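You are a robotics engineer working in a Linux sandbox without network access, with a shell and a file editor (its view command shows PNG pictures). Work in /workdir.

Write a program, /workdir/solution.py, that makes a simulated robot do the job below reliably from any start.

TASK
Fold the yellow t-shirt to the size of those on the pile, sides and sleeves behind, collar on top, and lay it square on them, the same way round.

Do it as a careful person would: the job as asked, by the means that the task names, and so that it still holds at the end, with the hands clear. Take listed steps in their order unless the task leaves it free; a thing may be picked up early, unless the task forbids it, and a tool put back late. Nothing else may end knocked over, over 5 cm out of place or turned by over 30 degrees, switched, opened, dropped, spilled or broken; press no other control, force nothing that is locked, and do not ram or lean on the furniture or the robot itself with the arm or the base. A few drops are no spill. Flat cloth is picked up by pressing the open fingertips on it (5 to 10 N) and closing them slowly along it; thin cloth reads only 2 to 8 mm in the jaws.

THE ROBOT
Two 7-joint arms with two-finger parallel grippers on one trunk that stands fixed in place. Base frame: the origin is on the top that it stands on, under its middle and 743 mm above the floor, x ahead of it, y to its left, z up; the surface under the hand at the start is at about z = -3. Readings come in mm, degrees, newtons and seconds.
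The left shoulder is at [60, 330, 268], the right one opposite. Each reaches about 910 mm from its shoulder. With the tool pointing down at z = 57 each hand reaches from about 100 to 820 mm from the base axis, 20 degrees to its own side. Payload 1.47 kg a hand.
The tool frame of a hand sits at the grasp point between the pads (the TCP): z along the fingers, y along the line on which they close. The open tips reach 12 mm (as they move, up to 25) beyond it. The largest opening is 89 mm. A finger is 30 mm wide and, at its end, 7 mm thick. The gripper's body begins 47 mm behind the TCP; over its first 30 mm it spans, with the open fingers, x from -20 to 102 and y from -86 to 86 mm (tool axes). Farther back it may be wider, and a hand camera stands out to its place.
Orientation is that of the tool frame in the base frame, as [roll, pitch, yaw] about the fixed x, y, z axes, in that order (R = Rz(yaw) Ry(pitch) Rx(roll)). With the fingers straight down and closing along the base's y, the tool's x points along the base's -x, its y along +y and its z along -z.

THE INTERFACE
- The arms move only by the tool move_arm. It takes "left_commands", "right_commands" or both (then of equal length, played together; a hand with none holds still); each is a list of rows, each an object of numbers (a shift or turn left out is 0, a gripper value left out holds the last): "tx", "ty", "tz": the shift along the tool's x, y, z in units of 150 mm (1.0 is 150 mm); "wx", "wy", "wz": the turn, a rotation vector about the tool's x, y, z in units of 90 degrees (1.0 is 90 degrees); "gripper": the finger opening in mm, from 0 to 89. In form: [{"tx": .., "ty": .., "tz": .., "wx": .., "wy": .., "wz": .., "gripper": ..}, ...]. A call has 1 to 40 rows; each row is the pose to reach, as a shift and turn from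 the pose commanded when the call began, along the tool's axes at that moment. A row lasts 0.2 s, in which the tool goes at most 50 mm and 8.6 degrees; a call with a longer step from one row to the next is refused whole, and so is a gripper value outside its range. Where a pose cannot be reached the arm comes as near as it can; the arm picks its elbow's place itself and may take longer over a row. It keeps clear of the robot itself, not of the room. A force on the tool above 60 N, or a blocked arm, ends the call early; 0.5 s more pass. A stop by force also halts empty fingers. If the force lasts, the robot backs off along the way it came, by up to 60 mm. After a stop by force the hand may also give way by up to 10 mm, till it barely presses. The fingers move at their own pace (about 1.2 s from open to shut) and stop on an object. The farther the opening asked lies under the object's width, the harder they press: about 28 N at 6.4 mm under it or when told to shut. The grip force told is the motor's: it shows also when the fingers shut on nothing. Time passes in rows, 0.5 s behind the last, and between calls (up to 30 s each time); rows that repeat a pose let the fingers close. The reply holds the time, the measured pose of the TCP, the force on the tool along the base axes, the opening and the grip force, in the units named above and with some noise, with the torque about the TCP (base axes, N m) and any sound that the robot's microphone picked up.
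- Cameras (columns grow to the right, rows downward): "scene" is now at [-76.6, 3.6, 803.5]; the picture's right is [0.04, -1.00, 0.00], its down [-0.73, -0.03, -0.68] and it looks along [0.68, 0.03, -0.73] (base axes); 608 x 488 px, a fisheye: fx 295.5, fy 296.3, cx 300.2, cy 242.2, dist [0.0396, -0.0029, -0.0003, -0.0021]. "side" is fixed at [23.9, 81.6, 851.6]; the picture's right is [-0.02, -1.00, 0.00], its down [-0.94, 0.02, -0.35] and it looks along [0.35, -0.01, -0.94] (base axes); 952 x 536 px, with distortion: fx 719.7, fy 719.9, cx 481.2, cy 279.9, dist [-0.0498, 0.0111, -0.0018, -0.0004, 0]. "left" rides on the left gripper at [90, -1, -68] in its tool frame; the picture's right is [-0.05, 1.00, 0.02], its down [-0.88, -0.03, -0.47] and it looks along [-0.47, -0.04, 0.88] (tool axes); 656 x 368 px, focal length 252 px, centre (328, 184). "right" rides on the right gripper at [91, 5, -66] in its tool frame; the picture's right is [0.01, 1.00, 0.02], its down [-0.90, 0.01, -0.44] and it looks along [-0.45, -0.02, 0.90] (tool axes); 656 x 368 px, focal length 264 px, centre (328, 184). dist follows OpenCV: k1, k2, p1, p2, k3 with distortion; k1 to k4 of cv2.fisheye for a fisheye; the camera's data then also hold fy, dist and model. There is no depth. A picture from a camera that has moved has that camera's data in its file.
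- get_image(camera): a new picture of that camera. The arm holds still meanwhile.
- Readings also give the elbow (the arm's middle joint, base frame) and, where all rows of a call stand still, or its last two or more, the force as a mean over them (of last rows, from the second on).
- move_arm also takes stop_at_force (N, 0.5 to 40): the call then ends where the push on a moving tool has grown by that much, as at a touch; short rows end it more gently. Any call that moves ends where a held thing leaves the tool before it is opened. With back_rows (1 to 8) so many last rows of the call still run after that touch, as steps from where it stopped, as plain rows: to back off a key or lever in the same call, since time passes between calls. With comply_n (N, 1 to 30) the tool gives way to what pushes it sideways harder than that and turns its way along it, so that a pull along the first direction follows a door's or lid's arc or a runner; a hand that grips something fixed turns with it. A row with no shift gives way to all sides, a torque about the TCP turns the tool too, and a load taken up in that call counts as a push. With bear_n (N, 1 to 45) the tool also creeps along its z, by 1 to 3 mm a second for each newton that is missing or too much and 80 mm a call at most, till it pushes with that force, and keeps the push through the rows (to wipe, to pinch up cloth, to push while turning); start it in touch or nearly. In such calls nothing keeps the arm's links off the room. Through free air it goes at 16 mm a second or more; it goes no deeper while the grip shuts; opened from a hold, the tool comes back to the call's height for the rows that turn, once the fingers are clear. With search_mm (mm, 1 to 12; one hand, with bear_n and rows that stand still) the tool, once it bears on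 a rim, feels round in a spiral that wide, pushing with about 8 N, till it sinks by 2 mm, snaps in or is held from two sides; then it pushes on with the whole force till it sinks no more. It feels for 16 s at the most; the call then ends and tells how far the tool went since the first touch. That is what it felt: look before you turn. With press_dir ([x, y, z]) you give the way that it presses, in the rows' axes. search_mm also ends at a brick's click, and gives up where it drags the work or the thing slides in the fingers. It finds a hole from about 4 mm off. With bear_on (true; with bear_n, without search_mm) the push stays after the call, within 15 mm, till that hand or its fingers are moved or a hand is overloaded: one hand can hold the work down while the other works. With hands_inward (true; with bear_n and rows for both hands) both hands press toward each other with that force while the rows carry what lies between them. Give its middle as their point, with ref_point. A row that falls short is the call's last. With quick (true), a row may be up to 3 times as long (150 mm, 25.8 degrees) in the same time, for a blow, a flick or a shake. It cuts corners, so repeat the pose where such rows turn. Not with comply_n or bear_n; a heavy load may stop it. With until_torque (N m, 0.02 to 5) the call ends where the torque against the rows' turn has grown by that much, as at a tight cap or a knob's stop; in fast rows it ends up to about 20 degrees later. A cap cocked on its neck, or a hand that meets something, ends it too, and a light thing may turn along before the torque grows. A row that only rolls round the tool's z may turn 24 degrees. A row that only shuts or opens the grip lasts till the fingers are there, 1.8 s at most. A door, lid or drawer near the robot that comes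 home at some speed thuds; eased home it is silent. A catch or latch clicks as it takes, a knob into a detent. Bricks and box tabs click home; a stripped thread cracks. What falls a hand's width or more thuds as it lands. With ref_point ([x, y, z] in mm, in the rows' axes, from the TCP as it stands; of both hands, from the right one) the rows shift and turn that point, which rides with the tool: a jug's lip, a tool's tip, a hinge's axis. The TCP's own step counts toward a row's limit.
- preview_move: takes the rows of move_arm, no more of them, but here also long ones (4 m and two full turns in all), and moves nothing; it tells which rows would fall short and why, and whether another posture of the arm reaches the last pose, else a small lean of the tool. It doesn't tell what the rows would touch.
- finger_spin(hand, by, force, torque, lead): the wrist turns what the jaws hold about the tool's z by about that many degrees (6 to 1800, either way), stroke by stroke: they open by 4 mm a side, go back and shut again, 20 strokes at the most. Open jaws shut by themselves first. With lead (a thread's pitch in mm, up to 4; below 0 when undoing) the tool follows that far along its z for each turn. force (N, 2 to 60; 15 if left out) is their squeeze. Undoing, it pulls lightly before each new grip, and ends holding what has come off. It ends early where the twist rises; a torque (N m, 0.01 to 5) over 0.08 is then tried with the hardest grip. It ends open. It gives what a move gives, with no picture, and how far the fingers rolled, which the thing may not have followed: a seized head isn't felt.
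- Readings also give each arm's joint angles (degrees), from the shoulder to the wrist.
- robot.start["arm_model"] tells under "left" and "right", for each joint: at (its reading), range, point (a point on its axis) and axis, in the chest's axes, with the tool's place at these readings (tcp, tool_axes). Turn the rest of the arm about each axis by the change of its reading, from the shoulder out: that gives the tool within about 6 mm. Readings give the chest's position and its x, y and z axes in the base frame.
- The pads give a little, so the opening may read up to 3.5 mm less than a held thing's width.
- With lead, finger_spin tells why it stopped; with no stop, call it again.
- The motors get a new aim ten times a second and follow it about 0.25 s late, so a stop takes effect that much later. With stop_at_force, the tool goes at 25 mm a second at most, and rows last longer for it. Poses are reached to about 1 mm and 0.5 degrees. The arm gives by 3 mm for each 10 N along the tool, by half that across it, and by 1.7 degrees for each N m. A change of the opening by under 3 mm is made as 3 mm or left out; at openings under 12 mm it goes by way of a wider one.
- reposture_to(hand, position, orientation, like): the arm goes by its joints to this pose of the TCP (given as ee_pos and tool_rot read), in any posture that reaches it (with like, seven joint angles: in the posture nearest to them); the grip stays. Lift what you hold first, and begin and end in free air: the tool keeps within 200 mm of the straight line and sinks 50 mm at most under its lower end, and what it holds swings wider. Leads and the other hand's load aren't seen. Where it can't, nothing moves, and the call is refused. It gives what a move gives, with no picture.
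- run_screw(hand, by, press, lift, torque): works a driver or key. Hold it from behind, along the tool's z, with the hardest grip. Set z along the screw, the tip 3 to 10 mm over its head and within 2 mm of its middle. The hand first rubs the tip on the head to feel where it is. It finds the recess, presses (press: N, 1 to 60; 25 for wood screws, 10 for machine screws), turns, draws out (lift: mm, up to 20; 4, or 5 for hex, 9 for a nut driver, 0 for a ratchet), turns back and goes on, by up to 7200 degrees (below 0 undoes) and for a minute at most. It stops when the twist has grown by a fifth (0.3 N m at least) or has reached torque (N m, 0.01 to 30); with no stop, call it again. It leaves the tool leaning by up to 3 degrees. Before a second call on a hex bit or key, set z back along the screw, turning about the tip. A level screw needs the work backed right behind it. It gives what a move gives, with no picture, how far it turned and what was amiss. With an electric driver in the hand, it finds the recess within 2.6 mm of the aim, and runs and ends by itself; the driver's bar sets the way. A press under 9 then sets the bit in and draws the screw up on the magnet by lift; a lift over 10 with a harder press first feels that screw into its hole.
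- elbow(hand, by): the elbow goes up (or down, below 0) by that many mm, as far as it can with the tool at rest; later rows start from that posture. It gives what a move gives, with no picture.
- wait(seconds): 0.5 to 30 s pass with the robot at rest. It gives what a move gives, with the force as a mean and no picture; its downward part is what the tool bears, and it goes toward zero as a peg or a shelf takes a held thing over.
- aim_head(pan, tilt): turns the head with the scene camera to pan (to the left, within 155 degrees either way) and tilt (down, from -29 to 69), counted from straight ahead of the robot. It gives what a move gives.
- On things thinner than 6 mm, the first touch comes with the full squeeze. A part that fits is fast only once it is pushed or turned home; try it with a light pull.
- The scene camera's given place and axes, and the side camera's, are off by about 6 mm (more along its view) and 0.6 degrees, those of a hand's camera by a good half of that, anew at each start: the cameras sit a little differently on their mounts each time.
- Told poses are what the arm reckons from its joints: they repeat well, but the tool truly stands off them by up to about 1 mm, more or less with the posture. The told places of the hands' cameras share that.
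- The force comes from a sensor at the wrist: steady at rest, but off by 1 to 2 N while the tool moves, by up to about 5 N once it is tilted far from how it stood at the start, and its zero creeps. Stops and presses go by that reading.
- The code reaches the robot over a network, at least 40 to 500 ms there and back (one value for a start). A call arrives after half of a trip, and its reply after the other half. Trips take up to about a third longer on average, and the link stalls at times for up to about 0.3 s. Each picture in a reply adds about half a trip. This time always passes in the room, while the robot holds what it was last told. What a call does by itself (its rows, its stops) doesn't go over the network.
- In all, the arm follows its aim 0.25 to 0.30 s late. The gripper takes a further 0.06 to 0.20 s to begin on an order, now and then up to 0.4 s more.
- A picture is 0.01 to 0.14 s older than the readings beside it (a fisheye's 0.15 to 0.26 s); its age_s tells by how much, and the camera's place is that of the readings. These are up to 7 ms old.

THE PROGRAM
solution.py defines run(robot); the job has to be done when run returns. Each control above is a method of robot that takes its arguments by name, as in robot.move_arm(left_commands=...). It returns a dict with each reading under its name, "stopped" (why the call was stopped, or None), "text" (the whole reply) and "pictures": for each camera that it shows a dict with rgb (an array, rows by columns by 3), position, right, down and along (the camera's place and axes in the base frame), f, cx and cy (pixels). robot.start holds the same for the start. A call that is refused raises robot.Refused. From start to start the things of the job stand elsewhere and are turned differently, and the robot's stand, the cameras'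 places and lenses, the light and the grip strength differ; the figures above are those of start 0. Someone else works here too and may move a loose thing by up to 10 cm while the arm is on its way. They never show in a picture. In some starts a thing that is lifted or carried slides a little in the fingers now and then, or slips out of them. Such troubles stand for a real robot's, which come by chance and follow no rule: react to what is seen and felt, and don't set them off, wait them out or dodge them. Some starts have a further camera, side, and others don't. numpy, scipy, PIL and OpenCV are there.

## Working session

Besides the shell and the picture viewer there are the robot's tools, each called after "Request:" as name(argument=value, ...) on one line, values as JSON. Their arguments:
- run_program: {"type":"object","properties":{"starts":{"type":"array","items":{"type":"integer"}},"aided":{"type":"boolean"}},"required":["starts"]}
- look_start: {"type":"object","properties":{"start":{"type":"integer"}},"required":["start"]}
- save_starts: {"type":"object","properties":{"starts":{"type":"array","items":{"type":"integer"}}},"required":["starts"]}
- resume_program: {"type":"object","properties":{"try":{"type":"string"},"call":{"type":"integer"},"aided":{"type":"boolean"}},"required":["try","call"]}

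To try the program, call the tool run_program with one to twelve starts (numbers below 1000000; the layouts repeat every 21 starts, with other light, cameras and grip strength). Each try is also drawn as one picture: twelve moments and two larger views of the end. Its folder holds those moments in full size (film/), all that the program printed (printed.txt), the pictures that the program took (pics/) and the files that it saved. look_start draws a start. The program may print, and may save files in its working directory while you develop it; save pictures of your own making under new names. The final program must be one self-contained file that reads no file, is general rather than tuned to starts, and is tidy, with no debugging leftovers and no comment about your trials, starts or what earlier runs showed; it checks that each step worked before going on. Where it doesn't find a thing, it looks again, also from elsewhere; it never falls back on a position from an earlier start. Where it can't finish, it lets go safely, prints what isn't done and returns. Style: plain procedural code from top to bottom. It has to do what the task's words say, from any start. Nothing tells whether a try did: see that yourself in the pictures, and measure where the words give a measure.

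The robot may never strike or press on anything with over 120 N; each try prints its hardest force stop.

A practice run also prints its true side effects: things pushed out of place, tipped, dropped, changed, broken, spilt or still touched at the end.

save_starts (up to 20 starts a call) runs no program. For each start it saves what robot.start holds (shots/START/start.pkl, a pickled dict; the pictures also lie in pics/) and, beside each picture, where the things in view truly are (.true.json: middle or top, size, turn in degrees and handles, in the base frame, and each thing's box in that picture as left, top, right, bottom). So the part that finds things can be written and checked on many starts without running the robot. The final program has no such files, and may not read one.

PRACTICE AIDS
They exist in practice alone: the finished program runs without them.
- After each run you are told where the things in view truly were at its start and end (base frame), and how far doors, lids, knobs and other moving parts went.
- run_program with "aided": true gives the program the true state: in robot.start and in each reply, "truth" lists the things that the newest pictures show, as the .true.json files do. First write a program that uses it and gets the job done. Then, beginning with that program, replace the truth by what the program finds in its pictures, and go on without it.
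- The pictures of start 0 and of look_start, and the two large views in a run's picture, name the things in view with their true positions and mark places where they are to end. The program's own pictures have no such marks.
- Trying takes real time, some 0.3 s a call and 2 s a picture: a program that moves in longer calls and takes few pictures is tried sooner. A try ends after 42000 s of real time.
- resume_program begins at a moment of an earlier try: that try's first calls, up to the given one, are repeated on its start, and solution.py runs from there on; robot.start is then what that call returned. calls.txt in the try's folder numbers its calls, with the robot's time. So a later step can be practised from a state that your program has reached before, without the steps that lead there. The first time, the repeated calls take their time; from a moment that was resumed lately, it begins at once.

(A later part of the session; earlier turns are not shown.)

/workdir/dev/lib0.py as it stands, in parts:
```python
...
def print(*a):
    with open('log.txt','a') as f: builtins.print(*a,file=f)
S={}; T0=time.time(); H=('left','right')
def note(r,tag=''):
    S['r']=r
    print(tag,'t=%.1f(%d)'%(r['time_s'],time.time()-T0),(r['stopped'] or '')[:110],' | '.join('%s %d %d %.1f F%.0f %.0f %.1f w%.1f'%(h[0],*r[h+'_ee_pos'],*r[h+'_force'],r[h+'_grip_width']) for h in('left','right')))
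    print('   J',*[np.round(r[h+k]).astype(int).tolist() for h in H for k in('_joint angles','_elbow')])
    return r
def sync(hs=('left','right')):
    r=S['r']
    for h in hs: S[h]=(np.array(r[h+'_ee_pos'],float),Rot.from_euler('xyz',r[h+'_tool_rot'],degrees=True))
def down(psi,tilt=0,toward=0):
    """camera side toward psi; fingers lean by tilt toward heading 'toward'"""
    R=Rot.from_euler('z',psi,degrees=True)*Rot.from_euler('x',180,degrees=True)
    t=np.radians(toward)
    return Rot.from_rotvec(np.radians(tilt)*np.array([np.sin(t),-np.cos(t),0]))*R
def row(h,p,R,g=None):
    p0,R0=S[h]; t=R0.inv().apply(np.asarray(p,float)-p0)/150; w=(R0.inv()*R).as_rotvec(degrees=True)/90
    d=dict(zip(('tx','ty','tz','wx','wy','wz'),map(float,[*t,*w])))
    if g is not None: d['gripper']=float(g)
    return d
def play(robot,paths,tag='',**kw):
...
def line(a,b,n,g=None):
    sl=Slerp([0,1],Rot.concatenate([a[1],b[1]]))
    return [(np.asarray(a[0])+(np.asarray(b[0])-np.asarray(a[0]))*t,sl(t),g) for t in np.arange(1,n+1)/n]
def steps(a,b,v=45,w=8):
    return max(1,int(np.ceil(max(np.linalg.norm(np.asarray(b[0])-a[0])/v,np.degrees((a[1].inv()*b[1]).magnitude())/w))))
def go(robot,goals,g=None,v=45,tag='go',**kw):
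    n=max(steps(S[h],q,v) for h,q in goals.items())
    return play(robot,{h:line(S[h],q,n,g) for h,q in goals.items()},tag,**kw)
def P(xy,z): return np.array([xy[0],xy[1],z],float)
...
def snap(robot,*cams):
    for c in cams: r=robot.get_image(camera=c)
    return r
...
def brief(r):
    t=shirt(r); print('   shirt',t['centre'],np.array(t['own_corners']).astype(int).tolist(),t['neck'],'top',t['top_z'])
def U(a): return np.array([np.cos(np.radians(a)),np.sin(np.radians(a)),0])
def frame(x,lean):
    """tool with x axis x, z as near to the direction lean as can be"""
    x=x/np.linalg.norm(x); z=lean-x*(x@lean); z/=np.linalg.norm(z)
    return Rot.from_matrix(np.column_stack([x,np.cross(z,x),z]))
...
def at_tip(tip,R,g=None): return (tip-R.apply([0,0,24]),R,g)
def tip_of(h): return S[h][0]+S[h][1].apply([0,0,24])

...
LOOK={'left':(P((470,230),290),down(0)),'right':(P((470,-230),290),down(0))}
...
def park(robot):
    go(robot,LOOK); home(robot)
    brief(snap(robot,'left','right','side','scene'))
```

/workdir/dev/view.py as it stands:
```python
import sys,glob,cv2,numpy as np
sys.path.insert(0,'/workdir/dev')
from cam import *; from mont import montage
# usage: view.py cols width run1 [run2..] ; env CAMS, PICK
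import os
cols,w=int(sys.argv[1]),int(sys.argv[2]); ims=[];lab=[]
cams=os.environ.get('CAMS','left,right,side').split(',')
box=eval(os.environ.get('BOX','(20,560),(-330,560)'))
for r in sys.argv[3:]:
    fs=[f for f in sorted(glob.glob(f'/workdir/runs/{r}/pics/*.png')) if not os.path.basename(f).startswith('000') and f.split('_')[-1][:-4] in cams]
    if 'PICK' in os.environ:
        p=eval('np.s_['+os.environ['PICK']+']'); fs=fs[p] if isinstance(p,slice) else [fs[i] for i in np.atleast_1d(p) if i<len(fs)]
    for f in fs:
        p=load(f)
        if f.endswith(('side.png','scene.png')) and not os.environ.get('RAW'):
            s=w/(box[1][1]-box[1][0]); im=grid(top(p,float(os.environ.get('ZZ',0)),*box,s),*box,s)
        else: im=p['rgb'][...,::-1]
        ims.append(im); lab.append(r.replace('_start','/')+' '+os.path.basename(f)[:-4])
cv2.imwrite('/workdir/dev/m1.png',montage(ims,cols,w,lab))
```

View /workdir/dev/m1.png

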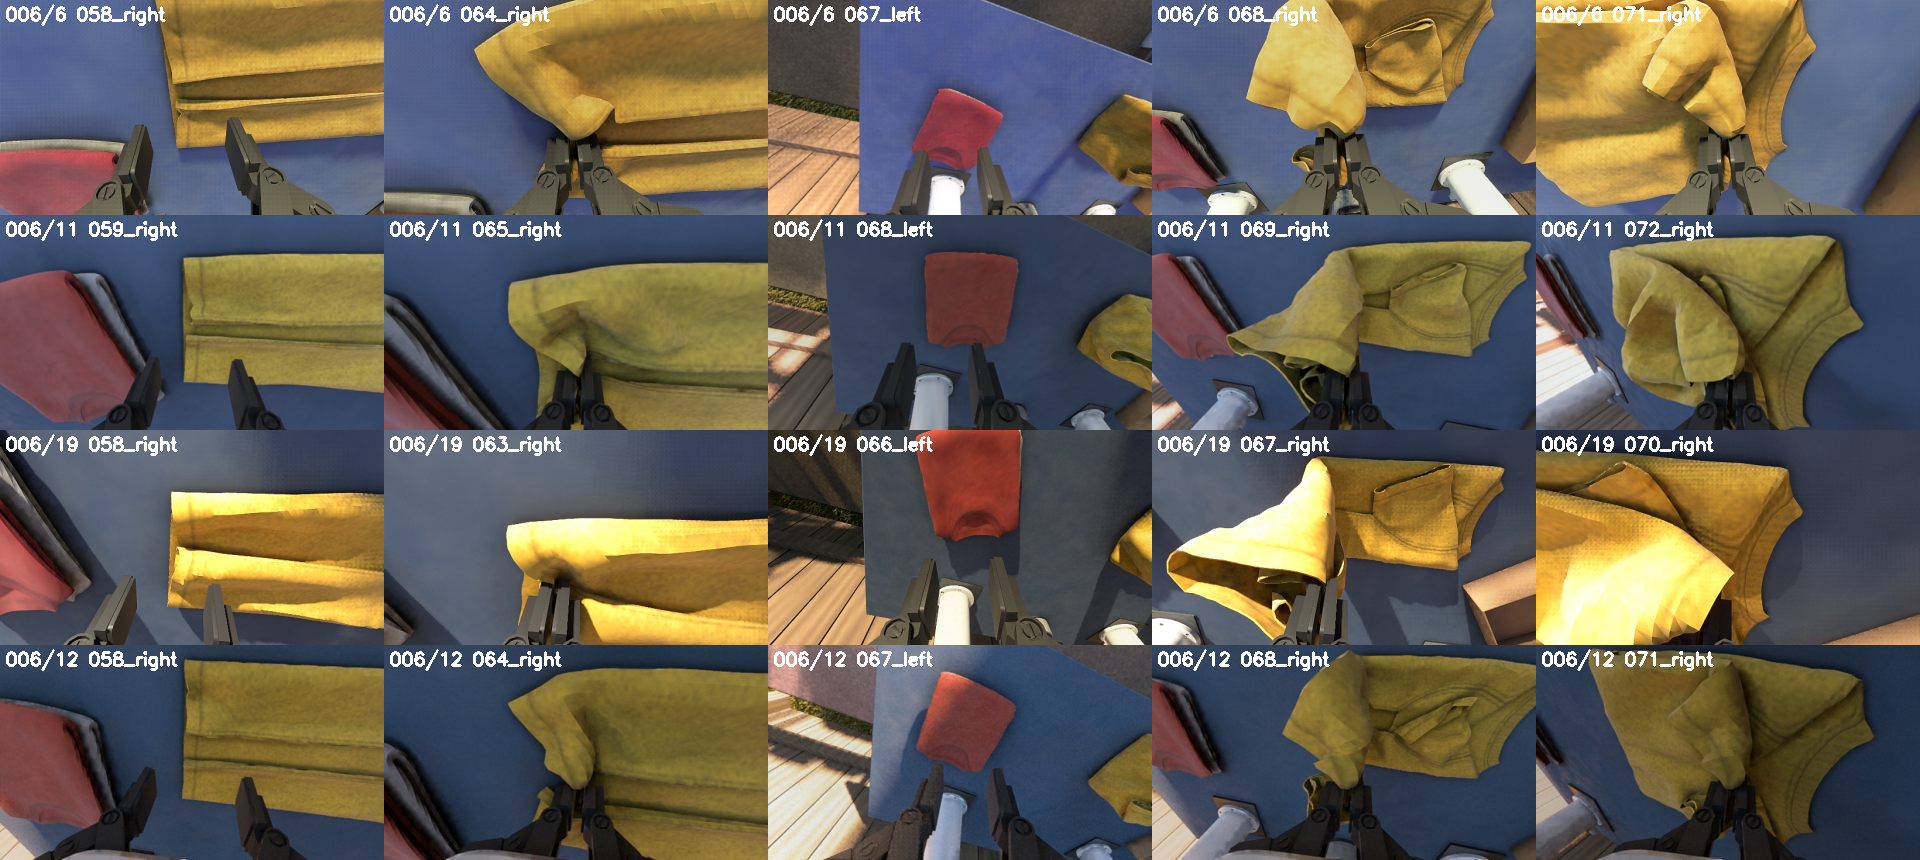

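```bash
cd /workdir; cat >> dev/lib0.py <<'E'
def thing(r,name):
    return [x for x in r['truth'] if name in x['name']][0]
def lean(d,k): k=np.radians(k); return -Z*np.cos(k)+d*np.sin(k)
def path(robot,h,pts,v=25,tag='path'):
    out=[]; a=S[h]
    for b in pts: out+=line(a,b,steps(a,b,v),b[2] if len(b)>2 else None); a=b
    return play(robot,{h:out},tag)
def edge_pinch(robot,h,e,d,x,B,thick,N=8,gap=12):
    # e: edge point on the table, d: inward
    W=B+gap; k=np.degrees(np.arcsin(thick/W)); R=frame(x,lean(d,k)); c=e+d*(B-W/2)
    go(robot,{h:at_tip(c+Z*70,R)},g=W); snap(robot,h)
    go(robot,{h:at_tip(c+Z*(8+thick/2),R)},v=15)
    play(robot,{h:[(*S[h],None)]*6},'bear',bear_n=N); print('   torque',S['r'][h+'_ft_torque']); snap(robot,h)
    ws=list(range(W-4,11,-4))+[0,0,0]
    r=play(robot,{h:[(S[h][0]+d*(W-g)/2,S[h][1],g) for g in ws]},'shut',bear_n=N)
    if r['stopped']: play(robot,{h:[(*S[h],0)]},'shut2',bear_n=N)
    snap(robot,h)
def run(robot):
    try: run2(robot)
    except Exception as e: builtins.print(repr(e))
E
cat > dev/e4.py <<'E'
def run2(robot):
    note(robot.start); sync(); h='left'
    z0=-2; pile=thing(robot.start,'red'); pc=P(pile['centre'],pile['foot_top_z'][1]); pl=U(pile['yaw']); pu=U(pile['yaw']+90)
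    v=U(-3); u=np.cross(v,Z); e=np.array([343,-128,z0])
    go(robot,{'right':(P((560,-300),170),frame(Z,U(115)+Z*.3))})
    edge_pinch(robot,h,e,v,u,45,6)
    p=tip_of(h)
    path(robot,h,[at_tip(p+Z*50+v*10,frame(u,lean(v,10)))],v=12); snap(robot,h,'right')
    path(robot,h,[at_tip(p+Z*110+v*50,frame(u,lean(v,10))),at_tip(p+Z*150+v*110,frame(u,-Z)),at_tip(p+Z*210+v*130,frame(u,-Z))],v=15); brief(snap(robot,h,'right','scene'))
    Lh=135
    path(robot,h,[at_tip(pc-pl*150+Z*170,frame(pu,-Z))],v=20); brief(snap(robot,h,'right','scene'))
    path(robot,h,[at_tip(pc-pl*135+Z*(Lh-20),frame(pu,-Z)),at_tip(pc-pl*60+Z*(Lh-30),frame(pu,lean(-pl,20)))],v=15); snap(robot,h,'right')
    path(robot,h,[at_tip(pc+pl*10+Z*60,frame(pu,lean(-pl,40))),at_tip(pc+pl*45+Z*20,frame(pu,lean(-pl,45)))],v=12); snap(robot,h,'right')
    play(robot,{h:[(S[h][0]+Z*min(d,12)+pl*d,S[h][1],45) for d in (4,8,12,20,30,40)]+[(S[h][0]+Z*(12+d)+pl*(40+min(d,20)),S[h][1],45) for d in (5,10,20,40,70)]},'open')
    snap(robot,h,'right')
    park(robot)
E
cat dev/lib0.py dev/e4.py > solution.py
```

```text
(no output)
```

Request:
resume_program(try="006_start6", call=69, aided=true)

```text
start 6: the program ran to its end; ended at 125 s after 30 calls; force stops 0; side effects: none; picture: runs/007_start6/film.png
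truly, at the start (base frame, mm): yellow t-shirt middle [289.0, -36.0, 0.0], its own corners (two of the hem, then the upper outer ends) [[133.0, 202.0, 0.0], [465.0, 188.0, 0.0], [536.0, -161.0, 1.0], [32.0, -140.0, 1.0]], the middle of its top edge [281.0, -239.0, 0.0], 100% lying open; folded red t-shirt middle [289.0, 369.0, 29.0], turned 83.0 degrees; folded grey t-shirt middle [279.0, 372.0, 8.0], turned 81.0 degrees; shallow box middle [324.0, -490.0, 28.0], turned 98.0 degrees
truly, at the end (base frame, mm): yellow t-shirt middle [303.0, 350.0, 51.0], its own corners (two of the hem, then the upper outer ends) [[204.0, 393.0, 47.0], [201.0, 239.0, 0.0], [280.0, 402.0, 46.0], [277.0, 314.0, 51.0]], the middle of its top edge [198.0, 364.0, 41.0], 28% lying open; folded red t-shirt middle [289.0, 369.0, 29.0], turned 83.0 degrees; folded grey t-shirt middle [279.0, 372.0, 8.0], turned 81.0 degrees; shallow box middle [324.0, -490.0, 28.0], turned 98.0 degrees
Refused('row 1 steps farther than a row can; nothing moved')
```

```bash
cd /workdir; grep -v "^   J" runs/007_start6/log.txt | sed 's/| r.*//' | cut -c1-190;  CAMS=left,right,side BOX="(120,570),(-280,540)" PICK=1: python3 dev/view.py 5 384 007_start6
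```

```text
 t=85.6(493)  l 470 230 289.9 F0 -0 0.0 w35.6 
go t=89.8(495)  l 470 230 289.8 F1 0 0.3 w35.6 
go t=93.0(497)  l 356 -129 92.9 F0 0 0.0 w56.4 
go t=94.7(501)  l 356 -130 34.5 F1 0 1.0 w56.4 
bear t=96.5(519)  l 358 -130 25.9 F0 0 4.5 w56.7 
   torque [0.04, -0.1, 0.01]
shut t=100.2(562)  l 386 -133 31.5 F-2 0 8.1 w8.1 
path t=102.0(584)  l 395 -132 76.5 F0 -0 0.1 w8.1 
path t=106.2(630)  l 521 -139 236.4 F0 0 -0.3 w8.1 
   shirt [525.0, -122.0, 149.0] [[513, -222, 172], [523, -211, 4], [521, -147, 198], [526, -141, 110]] [525.0, -223.0, 144.0] top 246.0
path t=111.8(695)  l 270 220 231.2 F1 0 -0.4 w8.1 
   shirt [286.0, 217.0, 142.0] [[191, 237, 166], [193, 214, 0], [261, 221, 191], [266, 216, 104]] [185.0, 225.0, 139.0] top 241.0
path t=115.1(735)  l 281 318 165.3 F0 0 -0.8 w7.6 
path t=118.7(792)  l 294 431 75.2 F0 -0 0.7 w7.6 
open t=121.9(817)  l 302 490 158.0 F0 -0 0.3 w44.8 
go t=124.5(820)  l 325 455 176.5 F0 0 0.0 w44.8 
      ['left hand out of reach, approached as far as the arm can: row 4 (row 4: joint 2, 7 at its end (1 is at the shoulder); short by 14.0 mm and 8.0 degrees)']
```

View /workdir/dev/m1.png

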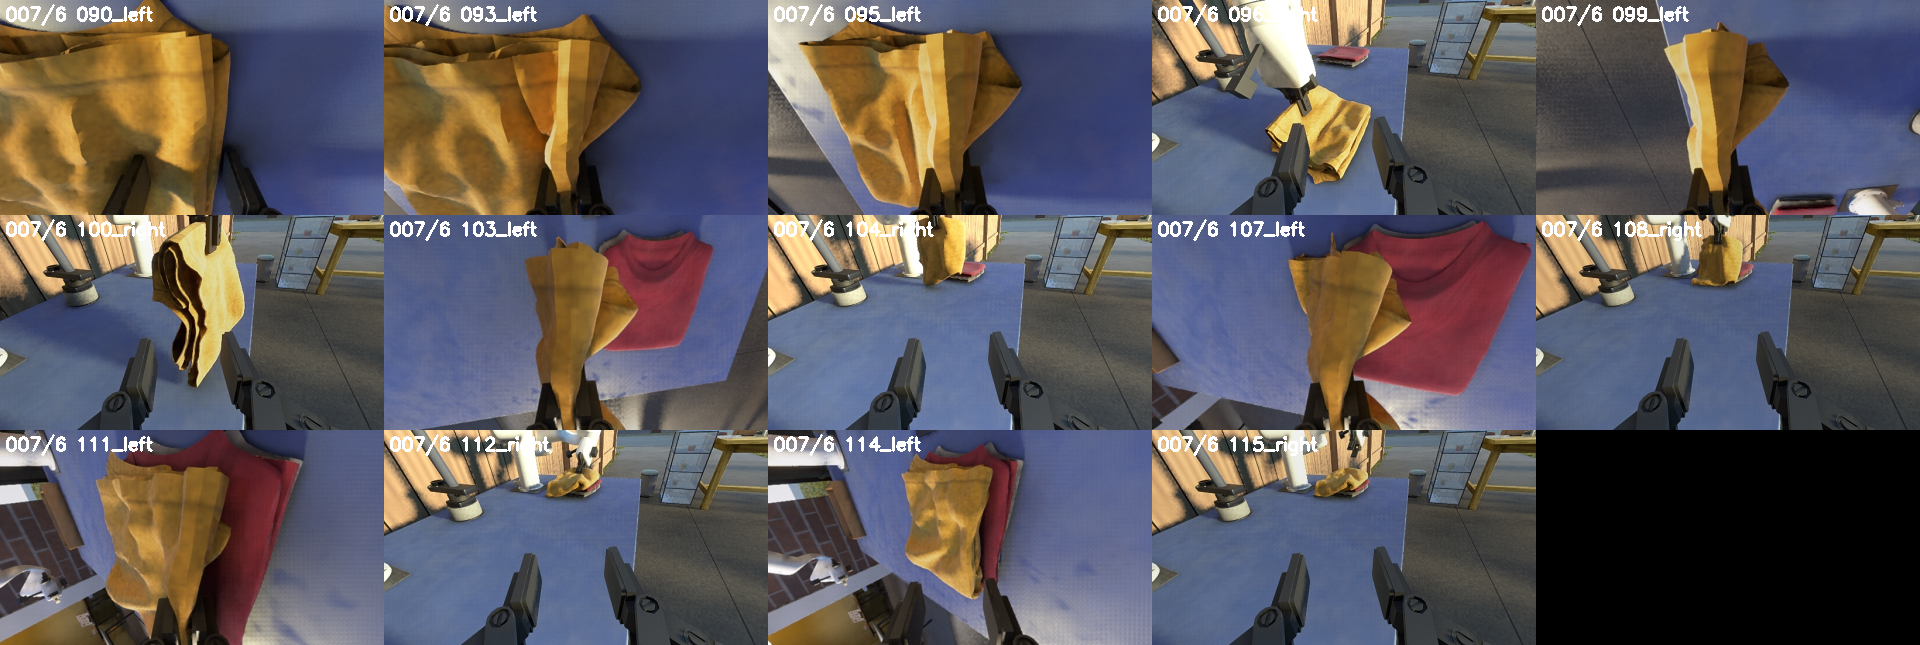

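```bash
cd /workdir; cat > dev/e4.py <<'E'
def run2(robot):
    note(robot.start); sync(); h='left'
    z0=-2; pile=thing(robot.start,'red'); pc=P(pile['centre'],pile['foot_top_z'][1]); pl=U(pile['yaw']); f=U(pile['yaw']-90)
    v=U(-3); u=np.cross(v,Z); e=np.array([436,-17,z0])
    go(robot,{'right':(P((400,-200),250),down(0))})
    edge_pinch(robot,h,e,u,v,40,6)
    p=tip_of(h)
    path(robot,h,[at_tip(p+Z*50+u*10,frame(v,lean(u,10))),at_tip(p+Z*130+u*50,frame(v,lean(u,10))),at_tip(p+Z*190+u*110,frame(v,-Z)),at_tip(p+Z*260+u*110,frame(v,-Z))],v=18); brief(snap(robot,h,'scene'))
    go(robot,{h:at_tip(pc+Z*250,frame(pl,lean(-f,20))),'right':(P((280,60),170),frame(Z,U(85)+Z*.3))},v=25); brief(snap(robot,h,'right','scene'))
    for k in (30,45,60):
        for back in (100,120,140,160):
            print(k,back,robot.preview_move(left_commands=[row(h,*q) for q in line(S[h],at_tip(pc-f*back+Z*215,frame(pl,lean(-f,k))),6)+[at_tip(pc-f*back+Z*170,frame(pl,lean(-f,k)))]])['text'][:170])
    R=frame(pl,lean(-f,45))
    path(robot,h,[at_tip(pc-f*110+Z*230,R)],v=15); brief(snap(robot,h,'right'))
    path(robot,h,[at_tip(pc-f*110+Z*180,R),at_tip(pc-f*60+Z*160,R)],v=15); brief(snap(robot,h,'right'))
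    path(robot,h,[at_tip(pc+f*10+Z*110,R),at_tip(pc+f*55+Z*55,R),at_tip(pc+f*78+Z*15,R)],v=12); brief(snap(robot,h,'right'))
    play(robot,{h:[(S[h][0]+Z*min(d,12)+f*d,S[h][1],45) for d in (4,8,12,20,30,40)]+[(S[h][0]+Z*(12+d)+f*(40+min(d,20)),S[h][1],45) for d in (5,10,20,40,70)]},'open')
    snap(robot,h,'right')
    go(robot,{'right':LOOK['right']})
    park(robot)
E
cat dev/lib0.py dev/e4.py > solution.py
```

```text
(no output)
```

Request:
resume_program(try="006_start6", call=69, aided=true)

```text
start 6: the program ran to its end; ended at 130 s after 47 calls; force stops 0; side effects: none; picture: runs/008_start6/film.png
truly, at the start (base frame, mm): yellow t-shirt middle [289.0, -36.0, 0.0], its own corners (two of the hem, then the upper outer ends) [[133.0, 202.0, 0.0], [465.0, 188.0, 0.0], [536.0, -161.0, 1.0], [32.0, -140.0, 1.0]], the middle of its top edge [281.0, -239.0, 0.0], 100% lying open; folded red t-shirt middle [289.0, 369.0, 29.0], turned 83.0 degrees; folded grey t-shirt middle [279.0, 372.0, 8.0], turned 81.0 degrees; shallow box middle [324.0, -490.0, 28.0], turned 98.0 degrees
truly, at the end (base frame, mm): yellow t-shirt middle [300.0, 369.0, 55.0], its own corners (two of the hem, then the upper outer ends) [[198.0, 366.0, 44.0], [215.0, 405.0, 51.0], [249.0, 328.0, 69.0], [284.0, 422.0, 59.0]], the middle of its top edge [189.0, 393.0, 41.0], 26% lying open; folded red t-shirt middle [289.0, 369.0, 29.0], turned 83.0 degrees; folded grey t-shirt middle [279.0, 372.0, 8.0], turned 81.0 degrees; shallow box middle [324.0, -490.0, 28.0], turned 98.0 degrees
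```

```bash
cd /workdir; grep -v "^   J" runs/008_start6/log.txt | sed 's/| r.*//' | cut -c1-190;  CAMS=left,right,side BOX="(140,460),(80,640)" PICK=1: python3 dev/view.py 4 480 008_start6
```

```text
 t=85.6(0)  l 470 230 289.9 F0 -0 0.0 w35.6 
go t=86.7(1)  l 470 230 289.8 F0 -0 -0.1 w35.6 
go t=89.2(2)  l 435 -29 92.7 F0 0 0.2 w51.6 
go t=90.8(7)  l 434 -29 33.6 F0 0 0.5 w51.6 
bear t=92.7(26)  l 435 -32 24.5 F-1 0 6.3 w52.1 
   torque [-0.09, 0.06, -0.02]
shut t=96.1(72)  l 435 -56 29.9 F1 2 6.6 w8.1 
path t=99.2(117)  l 433 -127 176.2 F4 6 -2.8 w7.6 
      ['left hand out of reach, approached as far as the arm can: row 11 (row 11: the arm would meet the other arm; short by 18.0 mm and 2.0 degrees)']
   shirt [432.0, -146.0, 85.0] [[405, -194, 2], [445, -199, 2], [386, -131, 45], [477, -150, 59]] [424.0, -197.0, 0.0] top 180.0
go t=104.7(178)  l 293 362 318.6 F0 0 -0.3 w6.5 
   shirt [284.0, 367.0, 222.0] [[298, 356, 117], [297, 385, 122], [261, 334, 182], [280, 410, 200]] [287.0, 376.0, 111.0] top 322.0
30 100 every row is in reach
30 120 every row is in reach
30 140 every row is in reach
30 160 every row is in reach
45 100 every row is in reach
45 120 every row is in reach
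45 140 every row is in reach
45 160 every row is in reach
60 100 every row is in reach
60 120 every row is in reach
60 140 every row is in reach
60 160 every row is in reach
path t=108.8(222)  l 193 375 292.5 F0 -0 0.4 w6.5 
   shirt [172.0, 383.0, 200.0] [[180, 381, 96], [167, 397, 102], [148, 349, 161], [163, 427, 180]] [162.0, 395.0, 92.0] top 300.0
path t=111.5(253)  l 244 369 222.6 F0 0 0.1 w6.5 
   shirt [211.0, 378.0, 134.0] [[185, 377, 41], [189, 396, 43], [183, 342, 97], [203, 422, 114]] [171.0, 398.0, 40.0] top 230.0
path t=116.1(320)  l 383 354 79.0 F0 0 0.2 w6.5 
   shirt [298.0, 369.0, 57.0] [[199, 366, 45], [215, 404, 53], [251, 329, 69], [285, 421, 60]] [190.0, 394.0, 41.0] top 101.0
open t=119.3(344)  l 441 346 162.2 F-0 0 0.2 w45.1 
go t=123.5(347)  l 441 346 161.8 F0 0 0.2 w45.1 
go t=126.5(349)  l 466 224 297.4 F-0 0 -0.2 w45.1 
home t=127.4(350)  l 470 230 289.5 F0 0 -0.1 w45.1 
home t=128.5(350)  l 469 230 289.9 F0 0 0.0 w45.1 
   shirt [300.0, 369.0, 55.0] [[198, 366, 44], [215, 405, 51], [249, 328, 69], [284, 422, 59]] [189.0, 393.0, 41.0] top 86.0
```

View /workdir/dev/m1.png

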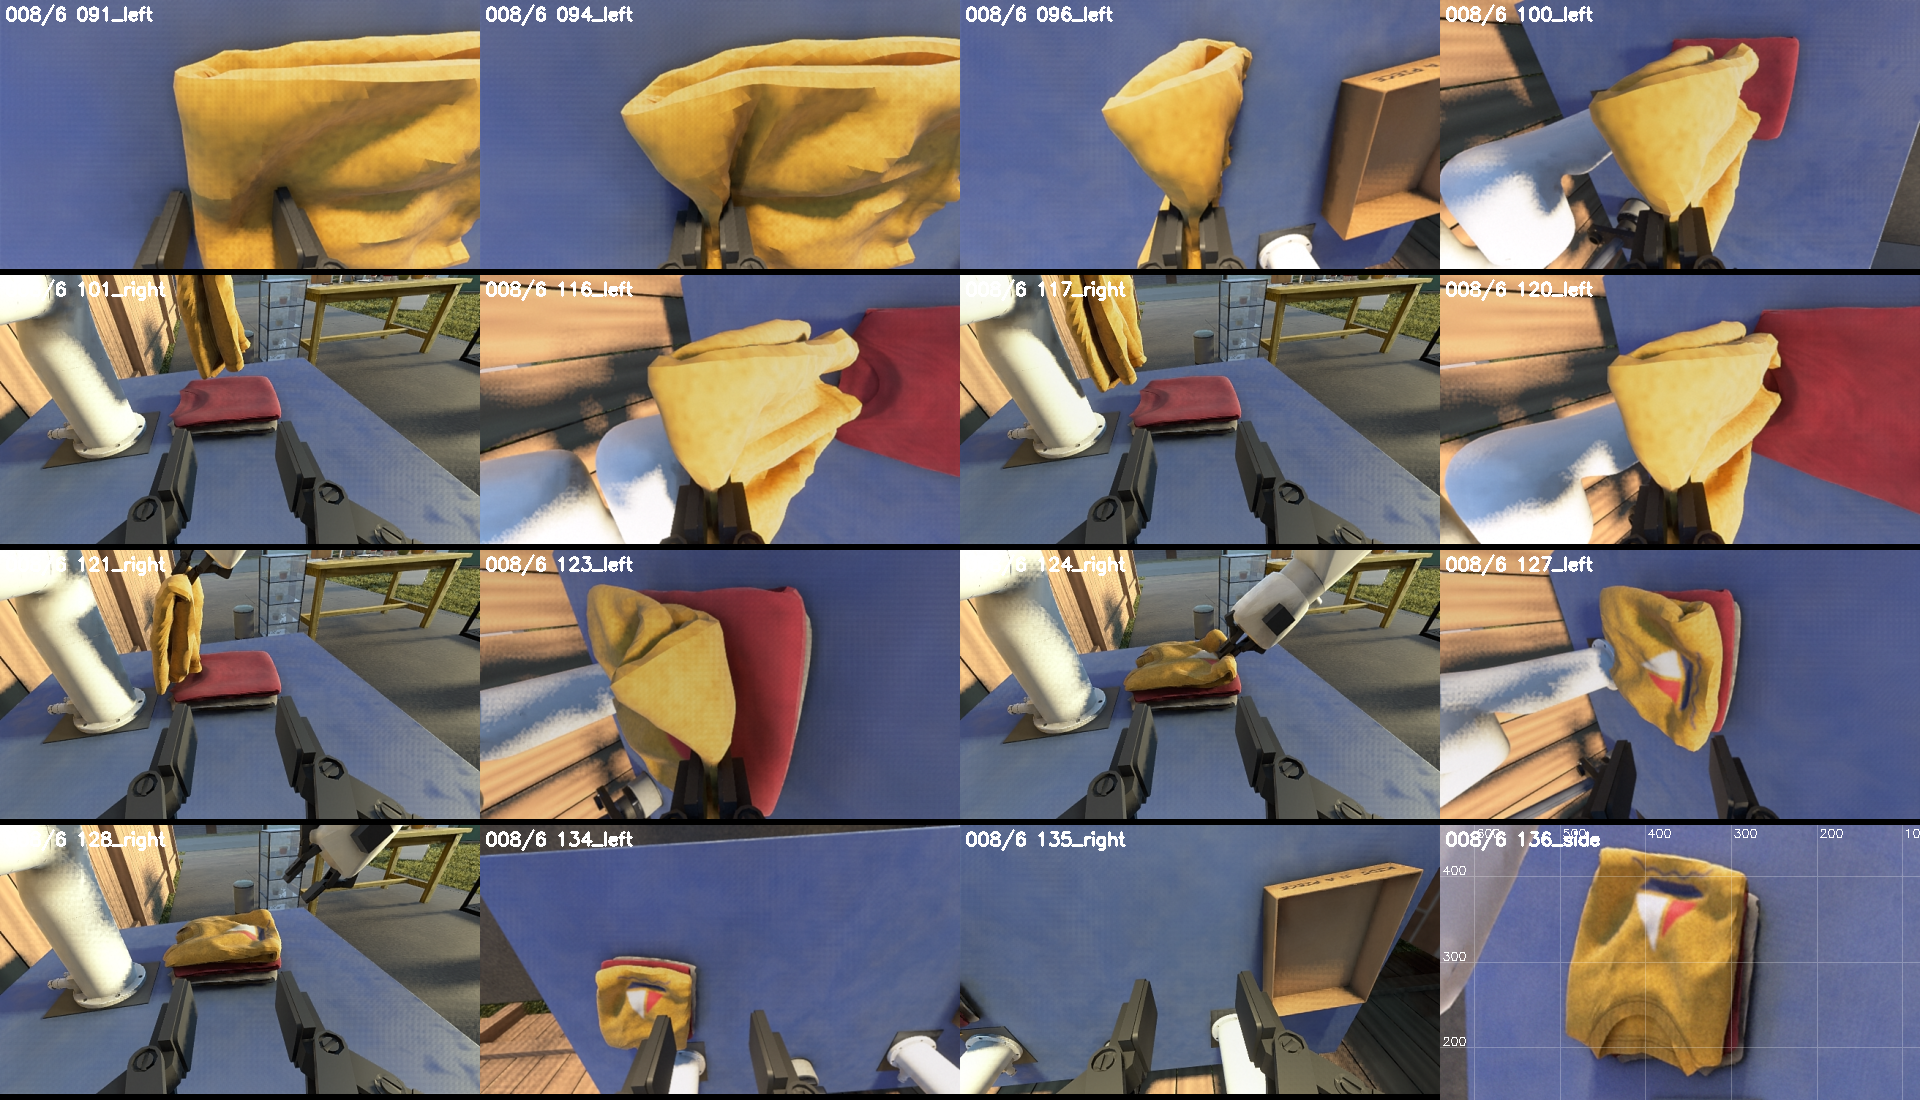

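```bash
cd /workdir; ls; ls dev runs; cat dev/lib0.py
```

```text
dev
pics
runs
shots
solution.py
start0
dev:
a.png
b.png
cam.py
e1.py
e2.py
e3.py
e4.py
fake.py
kin.py
lib0.py
log.txt
m1.png
m2.png
mont.py
view.py

runs:
003_start5
004_start11
004_start19
004_start5
004_start6
005_start11
005_start12
005_start19
005_start4
005_start5
005_start6
006_start11
006_start12
006_start19
006_start4
006_start5
006_start6
007_start6
008_start6
import numpy as np, cv2, time
from scipy.spatial.transform import Rotation as Rot, Slerp
import builtins
def print(*a):
    with open('log.txt','a') as f: builtins.print(*a,file=f)
S={}; T0=time.time(); H=('left','right')
def note(r,tag=''):
    S['r']=r
    print(tag,'t=%.1f(%d)'%(r['time_s'],time.time()-T0),(r['stopped'] or '')[:110],' | '.join('%s %d %d %.1f F%.0f %.0f %.1f w%.1f'%(h[0],*r[h+'_ee_pos'],*r[h+'_force'],r[h+'_grip_width']) for h in('left','right')))
    print('   J',*[np.round(r[h+k]).astype(int).tolist() for h in H for k in('_joint angles','_elbow')])
    return r
def sync(hs=('left','right')):
    r=S['r']
    for h in hs: S[h]=(np.array(r[h+'_ee_pos'],float),Rot.from_euler('xyz',r[h+'_tool_rot'],degrees=True))
def down(psi,tilt=0,toward=0):
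    """camera side toward psi; fingers lean by tilt toward heading 'toward'"""
    R=Rot.from_euler('z',psi,degrees=True)*Rot.from_euler('x',180,degrees=True)
    t=np.radians(toward)
    return Rot.from_rotvec(np.radians(tilt)*np.array([np.sin(t),-np.cos(t),0]))*R
def row(h,p,R,g=None):
    p0,R0=S[h]; t=R0.inv().apply(np.asarray(p,float)-p0)/150; w=(R0.inv()*R).as_rotvec(degrees=True)/90
    d=dict(zip(('tx','ty','tz','wx','wy','wz'),map(float,[*t,*w])))
    if g is not None: d['gripper']=float(g)
    return d
def play(robot,paths,tag='',**kw):
    n=max(len(p) for p in paths.values())
    paths={h:p+[p[-1]]*(n-len(p)) for h,p in paths.items()}
    i=0
    while i<n:
        j=i+1
        while j<n and j-i<40 and all((S[h][1].inv()*p[j][1]).magnitude()<2.9 for h,p in paths.items()): j+=1
        r=note(robot.move_arm(**{h+'_commands':[row(h,*q) for q in p[i:j]] for h,p in paths.items()},**kw),tag)
        for h,p in paths.items(): S[h]=(np.array(p[j-1][0],float),p[j-1][1])
        extra=[l for l in r['text'].split('\n') if not l.startswith(('time_s','left_','right_','chest','head','left joints','right joints','stopped'))]
        if extra: print('     ',extra)
        if r['stopped'] or kw.get('bear_n') or 'out of reach' in r['text']:
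            sync(paths)
            if r['stopped'] and 'blocked' in r['stopped']: raise SystemError('blocked')
            if r['stopped']: break
        i=j
    return r
def line(a,b,n,g=None):
    sl=Slerp([0,1],Rot.concatenate([a[1],b[1]]))
    return [(np.asarray(a[0])+(np.asarray(b[0])-np.asarray(a[0]))*t,sl(t),g) for t in np.arange(1,n+1)/n]
def steps(a,b,v=45,w=8):
    return max(1,int(np.ceil(max(np.linalg.norm(np.asarray(b[0])-a[0])/v,np.degrees((a[1].inv()*b[1]).magnitude())/w))))
def go(robot,goals,g=None,v=45,tag='go',**kw):
    n=max(steps(S[h],q,v) for h,q in goals.items())
    return play(robot,{h:line(S[h],q,n,g) for h,q in goals.items()},tag,**kw)
def P(xy,z): return np.array([xy[0],xy[1],z],float)
def ang(v): return np.degrees(np.arctan2(v[1],v[0]))
def snap(robot,*cams):
    for c in cams: r=robot.get_image(camera=c)
    return r
def shirt(r):
    t=r['truth']; t=t['things'] if isinstance(t,dict) else t
    return [x for x in t if x['name'].startswith('yellow')][0]

def brief(r):
    t=shirt(r); print('   shirt',t['centre'],np.array(t['own_corners']).astype(int).tolist(),t['neck'],'top',t['top_z'])
def U(a): return np.array([np.cos(np.radians(a)),np.sin(np.radians(a)),0])
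def frame(x,lean):
    """tool with x axis x, z as near to the direction lean as can be"""
    x=x/np.linalg.norm(x); z=lean-x*(x@lean); z/=np.linalg.norm(z)
    return Rot.from_matrix(np.column_stack([x,np.cross(z,x),z]))
Z=np.array([0,0,1.])
IDS={(457.9, 273.8, 245.0): 0, (381.9, 85.9, 286.5): 1, (413.9, 207.3, 261.9): 2, (413.1, 208.7, 280.0): 3, (361.2, 150.1, 323.8): 4, (438.5, 147.4, 290.9): 5, (429.2, 173.3, 307.3): 6, (437.4, 150.8, 252.6): 7, (359.4, 155.8, 319.3): 8, (460.0, 310.4, 257.4): 9, (378.5, 100.5, 293.0): 10, (428.3, 175.8, 233.5): 11, (360.5, 152.1, 326.8): 12, (431.9, 165.9, 303.7): 13, (436.7, 153.6, 272.0): 14, (415.1, 204.5, 264.0): 15, (364.0, 145.2, 326.4): 16, (353.0, 169.3, 334.1): 17, (440.6, 141.3, 274.5): 18, (374.9, 113.0, 335.5): 19, (357.7, 159.7, 326.1): 20, (433.0, 163.8, 239.0): 21, (434.9, 157.8, 268.1): 22, (368.4, 133.3, 327.0): 23, (456.2, 185.1, 232.3): 24, (439.3, 144.8, 267.6): 25, (450.0, 109.1, 228.1): 26, (447.7, 117.7, 272.8): 27, (405.5, 223.7, 318.1): 28, (428.6, 174.4, 276.5): 29, (456.4, 277.3, 267.0): 30, (444.1, 129.7, 282.7): 31, (445.1, 128.3, 262.4): 32, (443.2, 133.6, 271.6): 33, (419.5, 195.3, 260.3): 34, (365.3, 142.2, 307.8): 35, (414.2, 206.9, 316.0): 36, (384.1, 78.0, 323.7): 37, (418.4, 198.2, 250.4): 38, (452.2, 97.1, 263.9): 39}

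def unit(a): return a/np.linalg.norm(a)
def at_tip(tip,R,g=None): return (tip-R.apply([0,0,24]),R,g)
def tip_of(h): return S[h][0]+S[h][1].apply([0,0,24])

def pinch(robot,G,X,W,top=0,N=7,inward=None,step=4):
    go(robot,{h:(G[h]+Z*(80+top),frame(X[h],-Z)) for h in G},g=W)
    snap(robot,*G)
    go(robot,{h:(G[h]+Z*(29+top),frame(X[h],-Z)) for h in G},v=20)
    play(robot,{h:[(*S[h],None)]*(4+top//3) for h in G},'bear',bear_n=N)
    ws=list(range(W-step,11,-step))+[0,0,0]
    r=play(robot,{h:[(S[h][0]+(inward[h]*(W-g)/2 if inward else 0),S[h][1],g) for g in ws] for h in G},'shut',bear_n=N)
    if r['stopped']: play(robot,{h:[(*S[h],0)] for h in G},'shut2',bear_n=N)
def side_fold(robot,o,u,v,sg,L,tilt,f0,f1,goal=None,along=30,rel=36):
    W=L+10
    n=v*sg
    cuff=unit(91*u+56*n); nc=unit(91*n-56*u)
    edge={'left':(o+u*17+n*166,n),'right':(o+u*340+n*261-cuff*along,nc)}
    X={'left':u,'right':-cuff}
    pinch(robot,{h:e-m*(L-W/2) for h,(e,m) in edge.items()},X,W,inward={h:-m for h,(e,m) in edge.items()})
    brief(snap(robot,'left','right'))
    M={h:np.array([(e-m*L-o)@u,(e-m*L-o)@n]) for h,(e,m) in edge.items()}
    if goal:
        o,u,v=goal; n=v*sg; X={'left':u,'right':-unit(91*u+56*n)}
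        a={h:(S[h][0]+Z*8,S[h][1],None) for h in H}
        play(robot,{h:[a[h]]+line(a[h],at_tip(o+u*M[h][0]+n*M[h][1]+Z*10,frame(X[h],-Z)),10) for h in H},'pull')
    a=unit(u*440+n*(f1-f0)); b=unit(n-a*(a@n)); o2=o+n*f0
    def arc(h,n_):
        d=o+u*M[h][0]+n*M[h][1]-o2; uu,vv=d@a,d@b
        out=[]
        for t in np.linspace(0,np.pi,n_+1)[1:]:
            r=vv-6*t/np.pi
            tip=o2+a*uu+b*r*np.cos(t)+Z*(5+r*np.sin(t)*.85+10*t/np.pi)
            k=np.radians(tilt)*np.clip((t-np.radians(50))/np.radians(110),0,1)
            x=Rot.from_rotvec(a*t*sg).apply(X[h]); x[2]=0
            out.append(at_tip(tip,frame(x,-Z*np.cos(k)+b*np.sin(k))))
        return out
    play(robot,{h:arc(h,16) for h in H},'arc')
    play(robot,{h:[(S[h][0]+Z*4-b*d,S[h][1],rel) for d in (0,6,12,18,24)]+[(S[h][0]+Z*(4+d)-b*(24+min(d,20)),S[h][1],rel) for d in (5,10,20,40,70)] for h in H},'open')
    brief(snap(robot,'left','right'))
    return o
def true_frame(r,z0=None):
    t=shirt(r); c=np.array(t['own_corners']); c[:,2]=t['centre'][2]-2
    o=(c[0]+c[1])/2; v=unit(c[1]-c[0]); return o,np.cross(v,Z),v
LOOK={'left':(P((470,230),290),down(0)),'right':(P((470,-230),290),down(0))}
def home(robot,hs=H):
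    for h in hs:
        note(robot.reposture_to(hand=h,position=LOOK[h][0].tolist(),orientation=LOOK[h][1].as_euler('xyz',degrees=True).tolist(),like=[10,-15,4,118,1,77,13]),'home'); sync([h])
def park(robot):
    go(robot,LOOK); home(robot)
    brief(snap(robot,'left','right','side','scene'))
def thing(r,name):
    return [x for x in r['truth'] if name in x['name']][0]
def lean(d,k): k=np.radians(k); return -Z*np.cos(k)+d*np.sin(k)
def path(robot,h,pts,v=25,tag='path'):
    out=[]; a=S[h]
    for b in pts: out+=line(a,b,steps(a,b,v),b[2] if len(b)>2 else None); a=b
    return play(robot,{h:out},tag)
def edge_pinch(robot,h,e,d,x,B,thick,N=8,gap=12):
    # e: edge point on the table, d: inward
    W=B+gap; k=np.degrees(np.arcsin(thick/W)); R=frame(x,lean(d,k)); c=e+d*(B-W/2)
    go(robot,{h:at_tip(c+Z*70,R)},g=W); snap(robot,h)
    go(robot,{h:at_tip(c+Z*(8+thick/2),R)},v=15)
    play(robot,{h:[(*S[h],None)]*6},'bear',bear_n=N); print('   torque',S['r'][h+'_ft_torque']); snap(robot,h)
    ws=list(range(W-4,11,-4))+[0,0,0]
    r=play(robot,{h:[(S[h][0]+d*(W-g)/2,S[h][1],g) for g in ws]},'shut',bear_n=N)
    if r['stopped']: play(robot,{h:[(*S[h],0)]},'shut2',bear_n=N)
    snap(robot,h)
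def run(robot):
    try: run2(robot)
    except Exception as e: builtins.print(repr(e))
```

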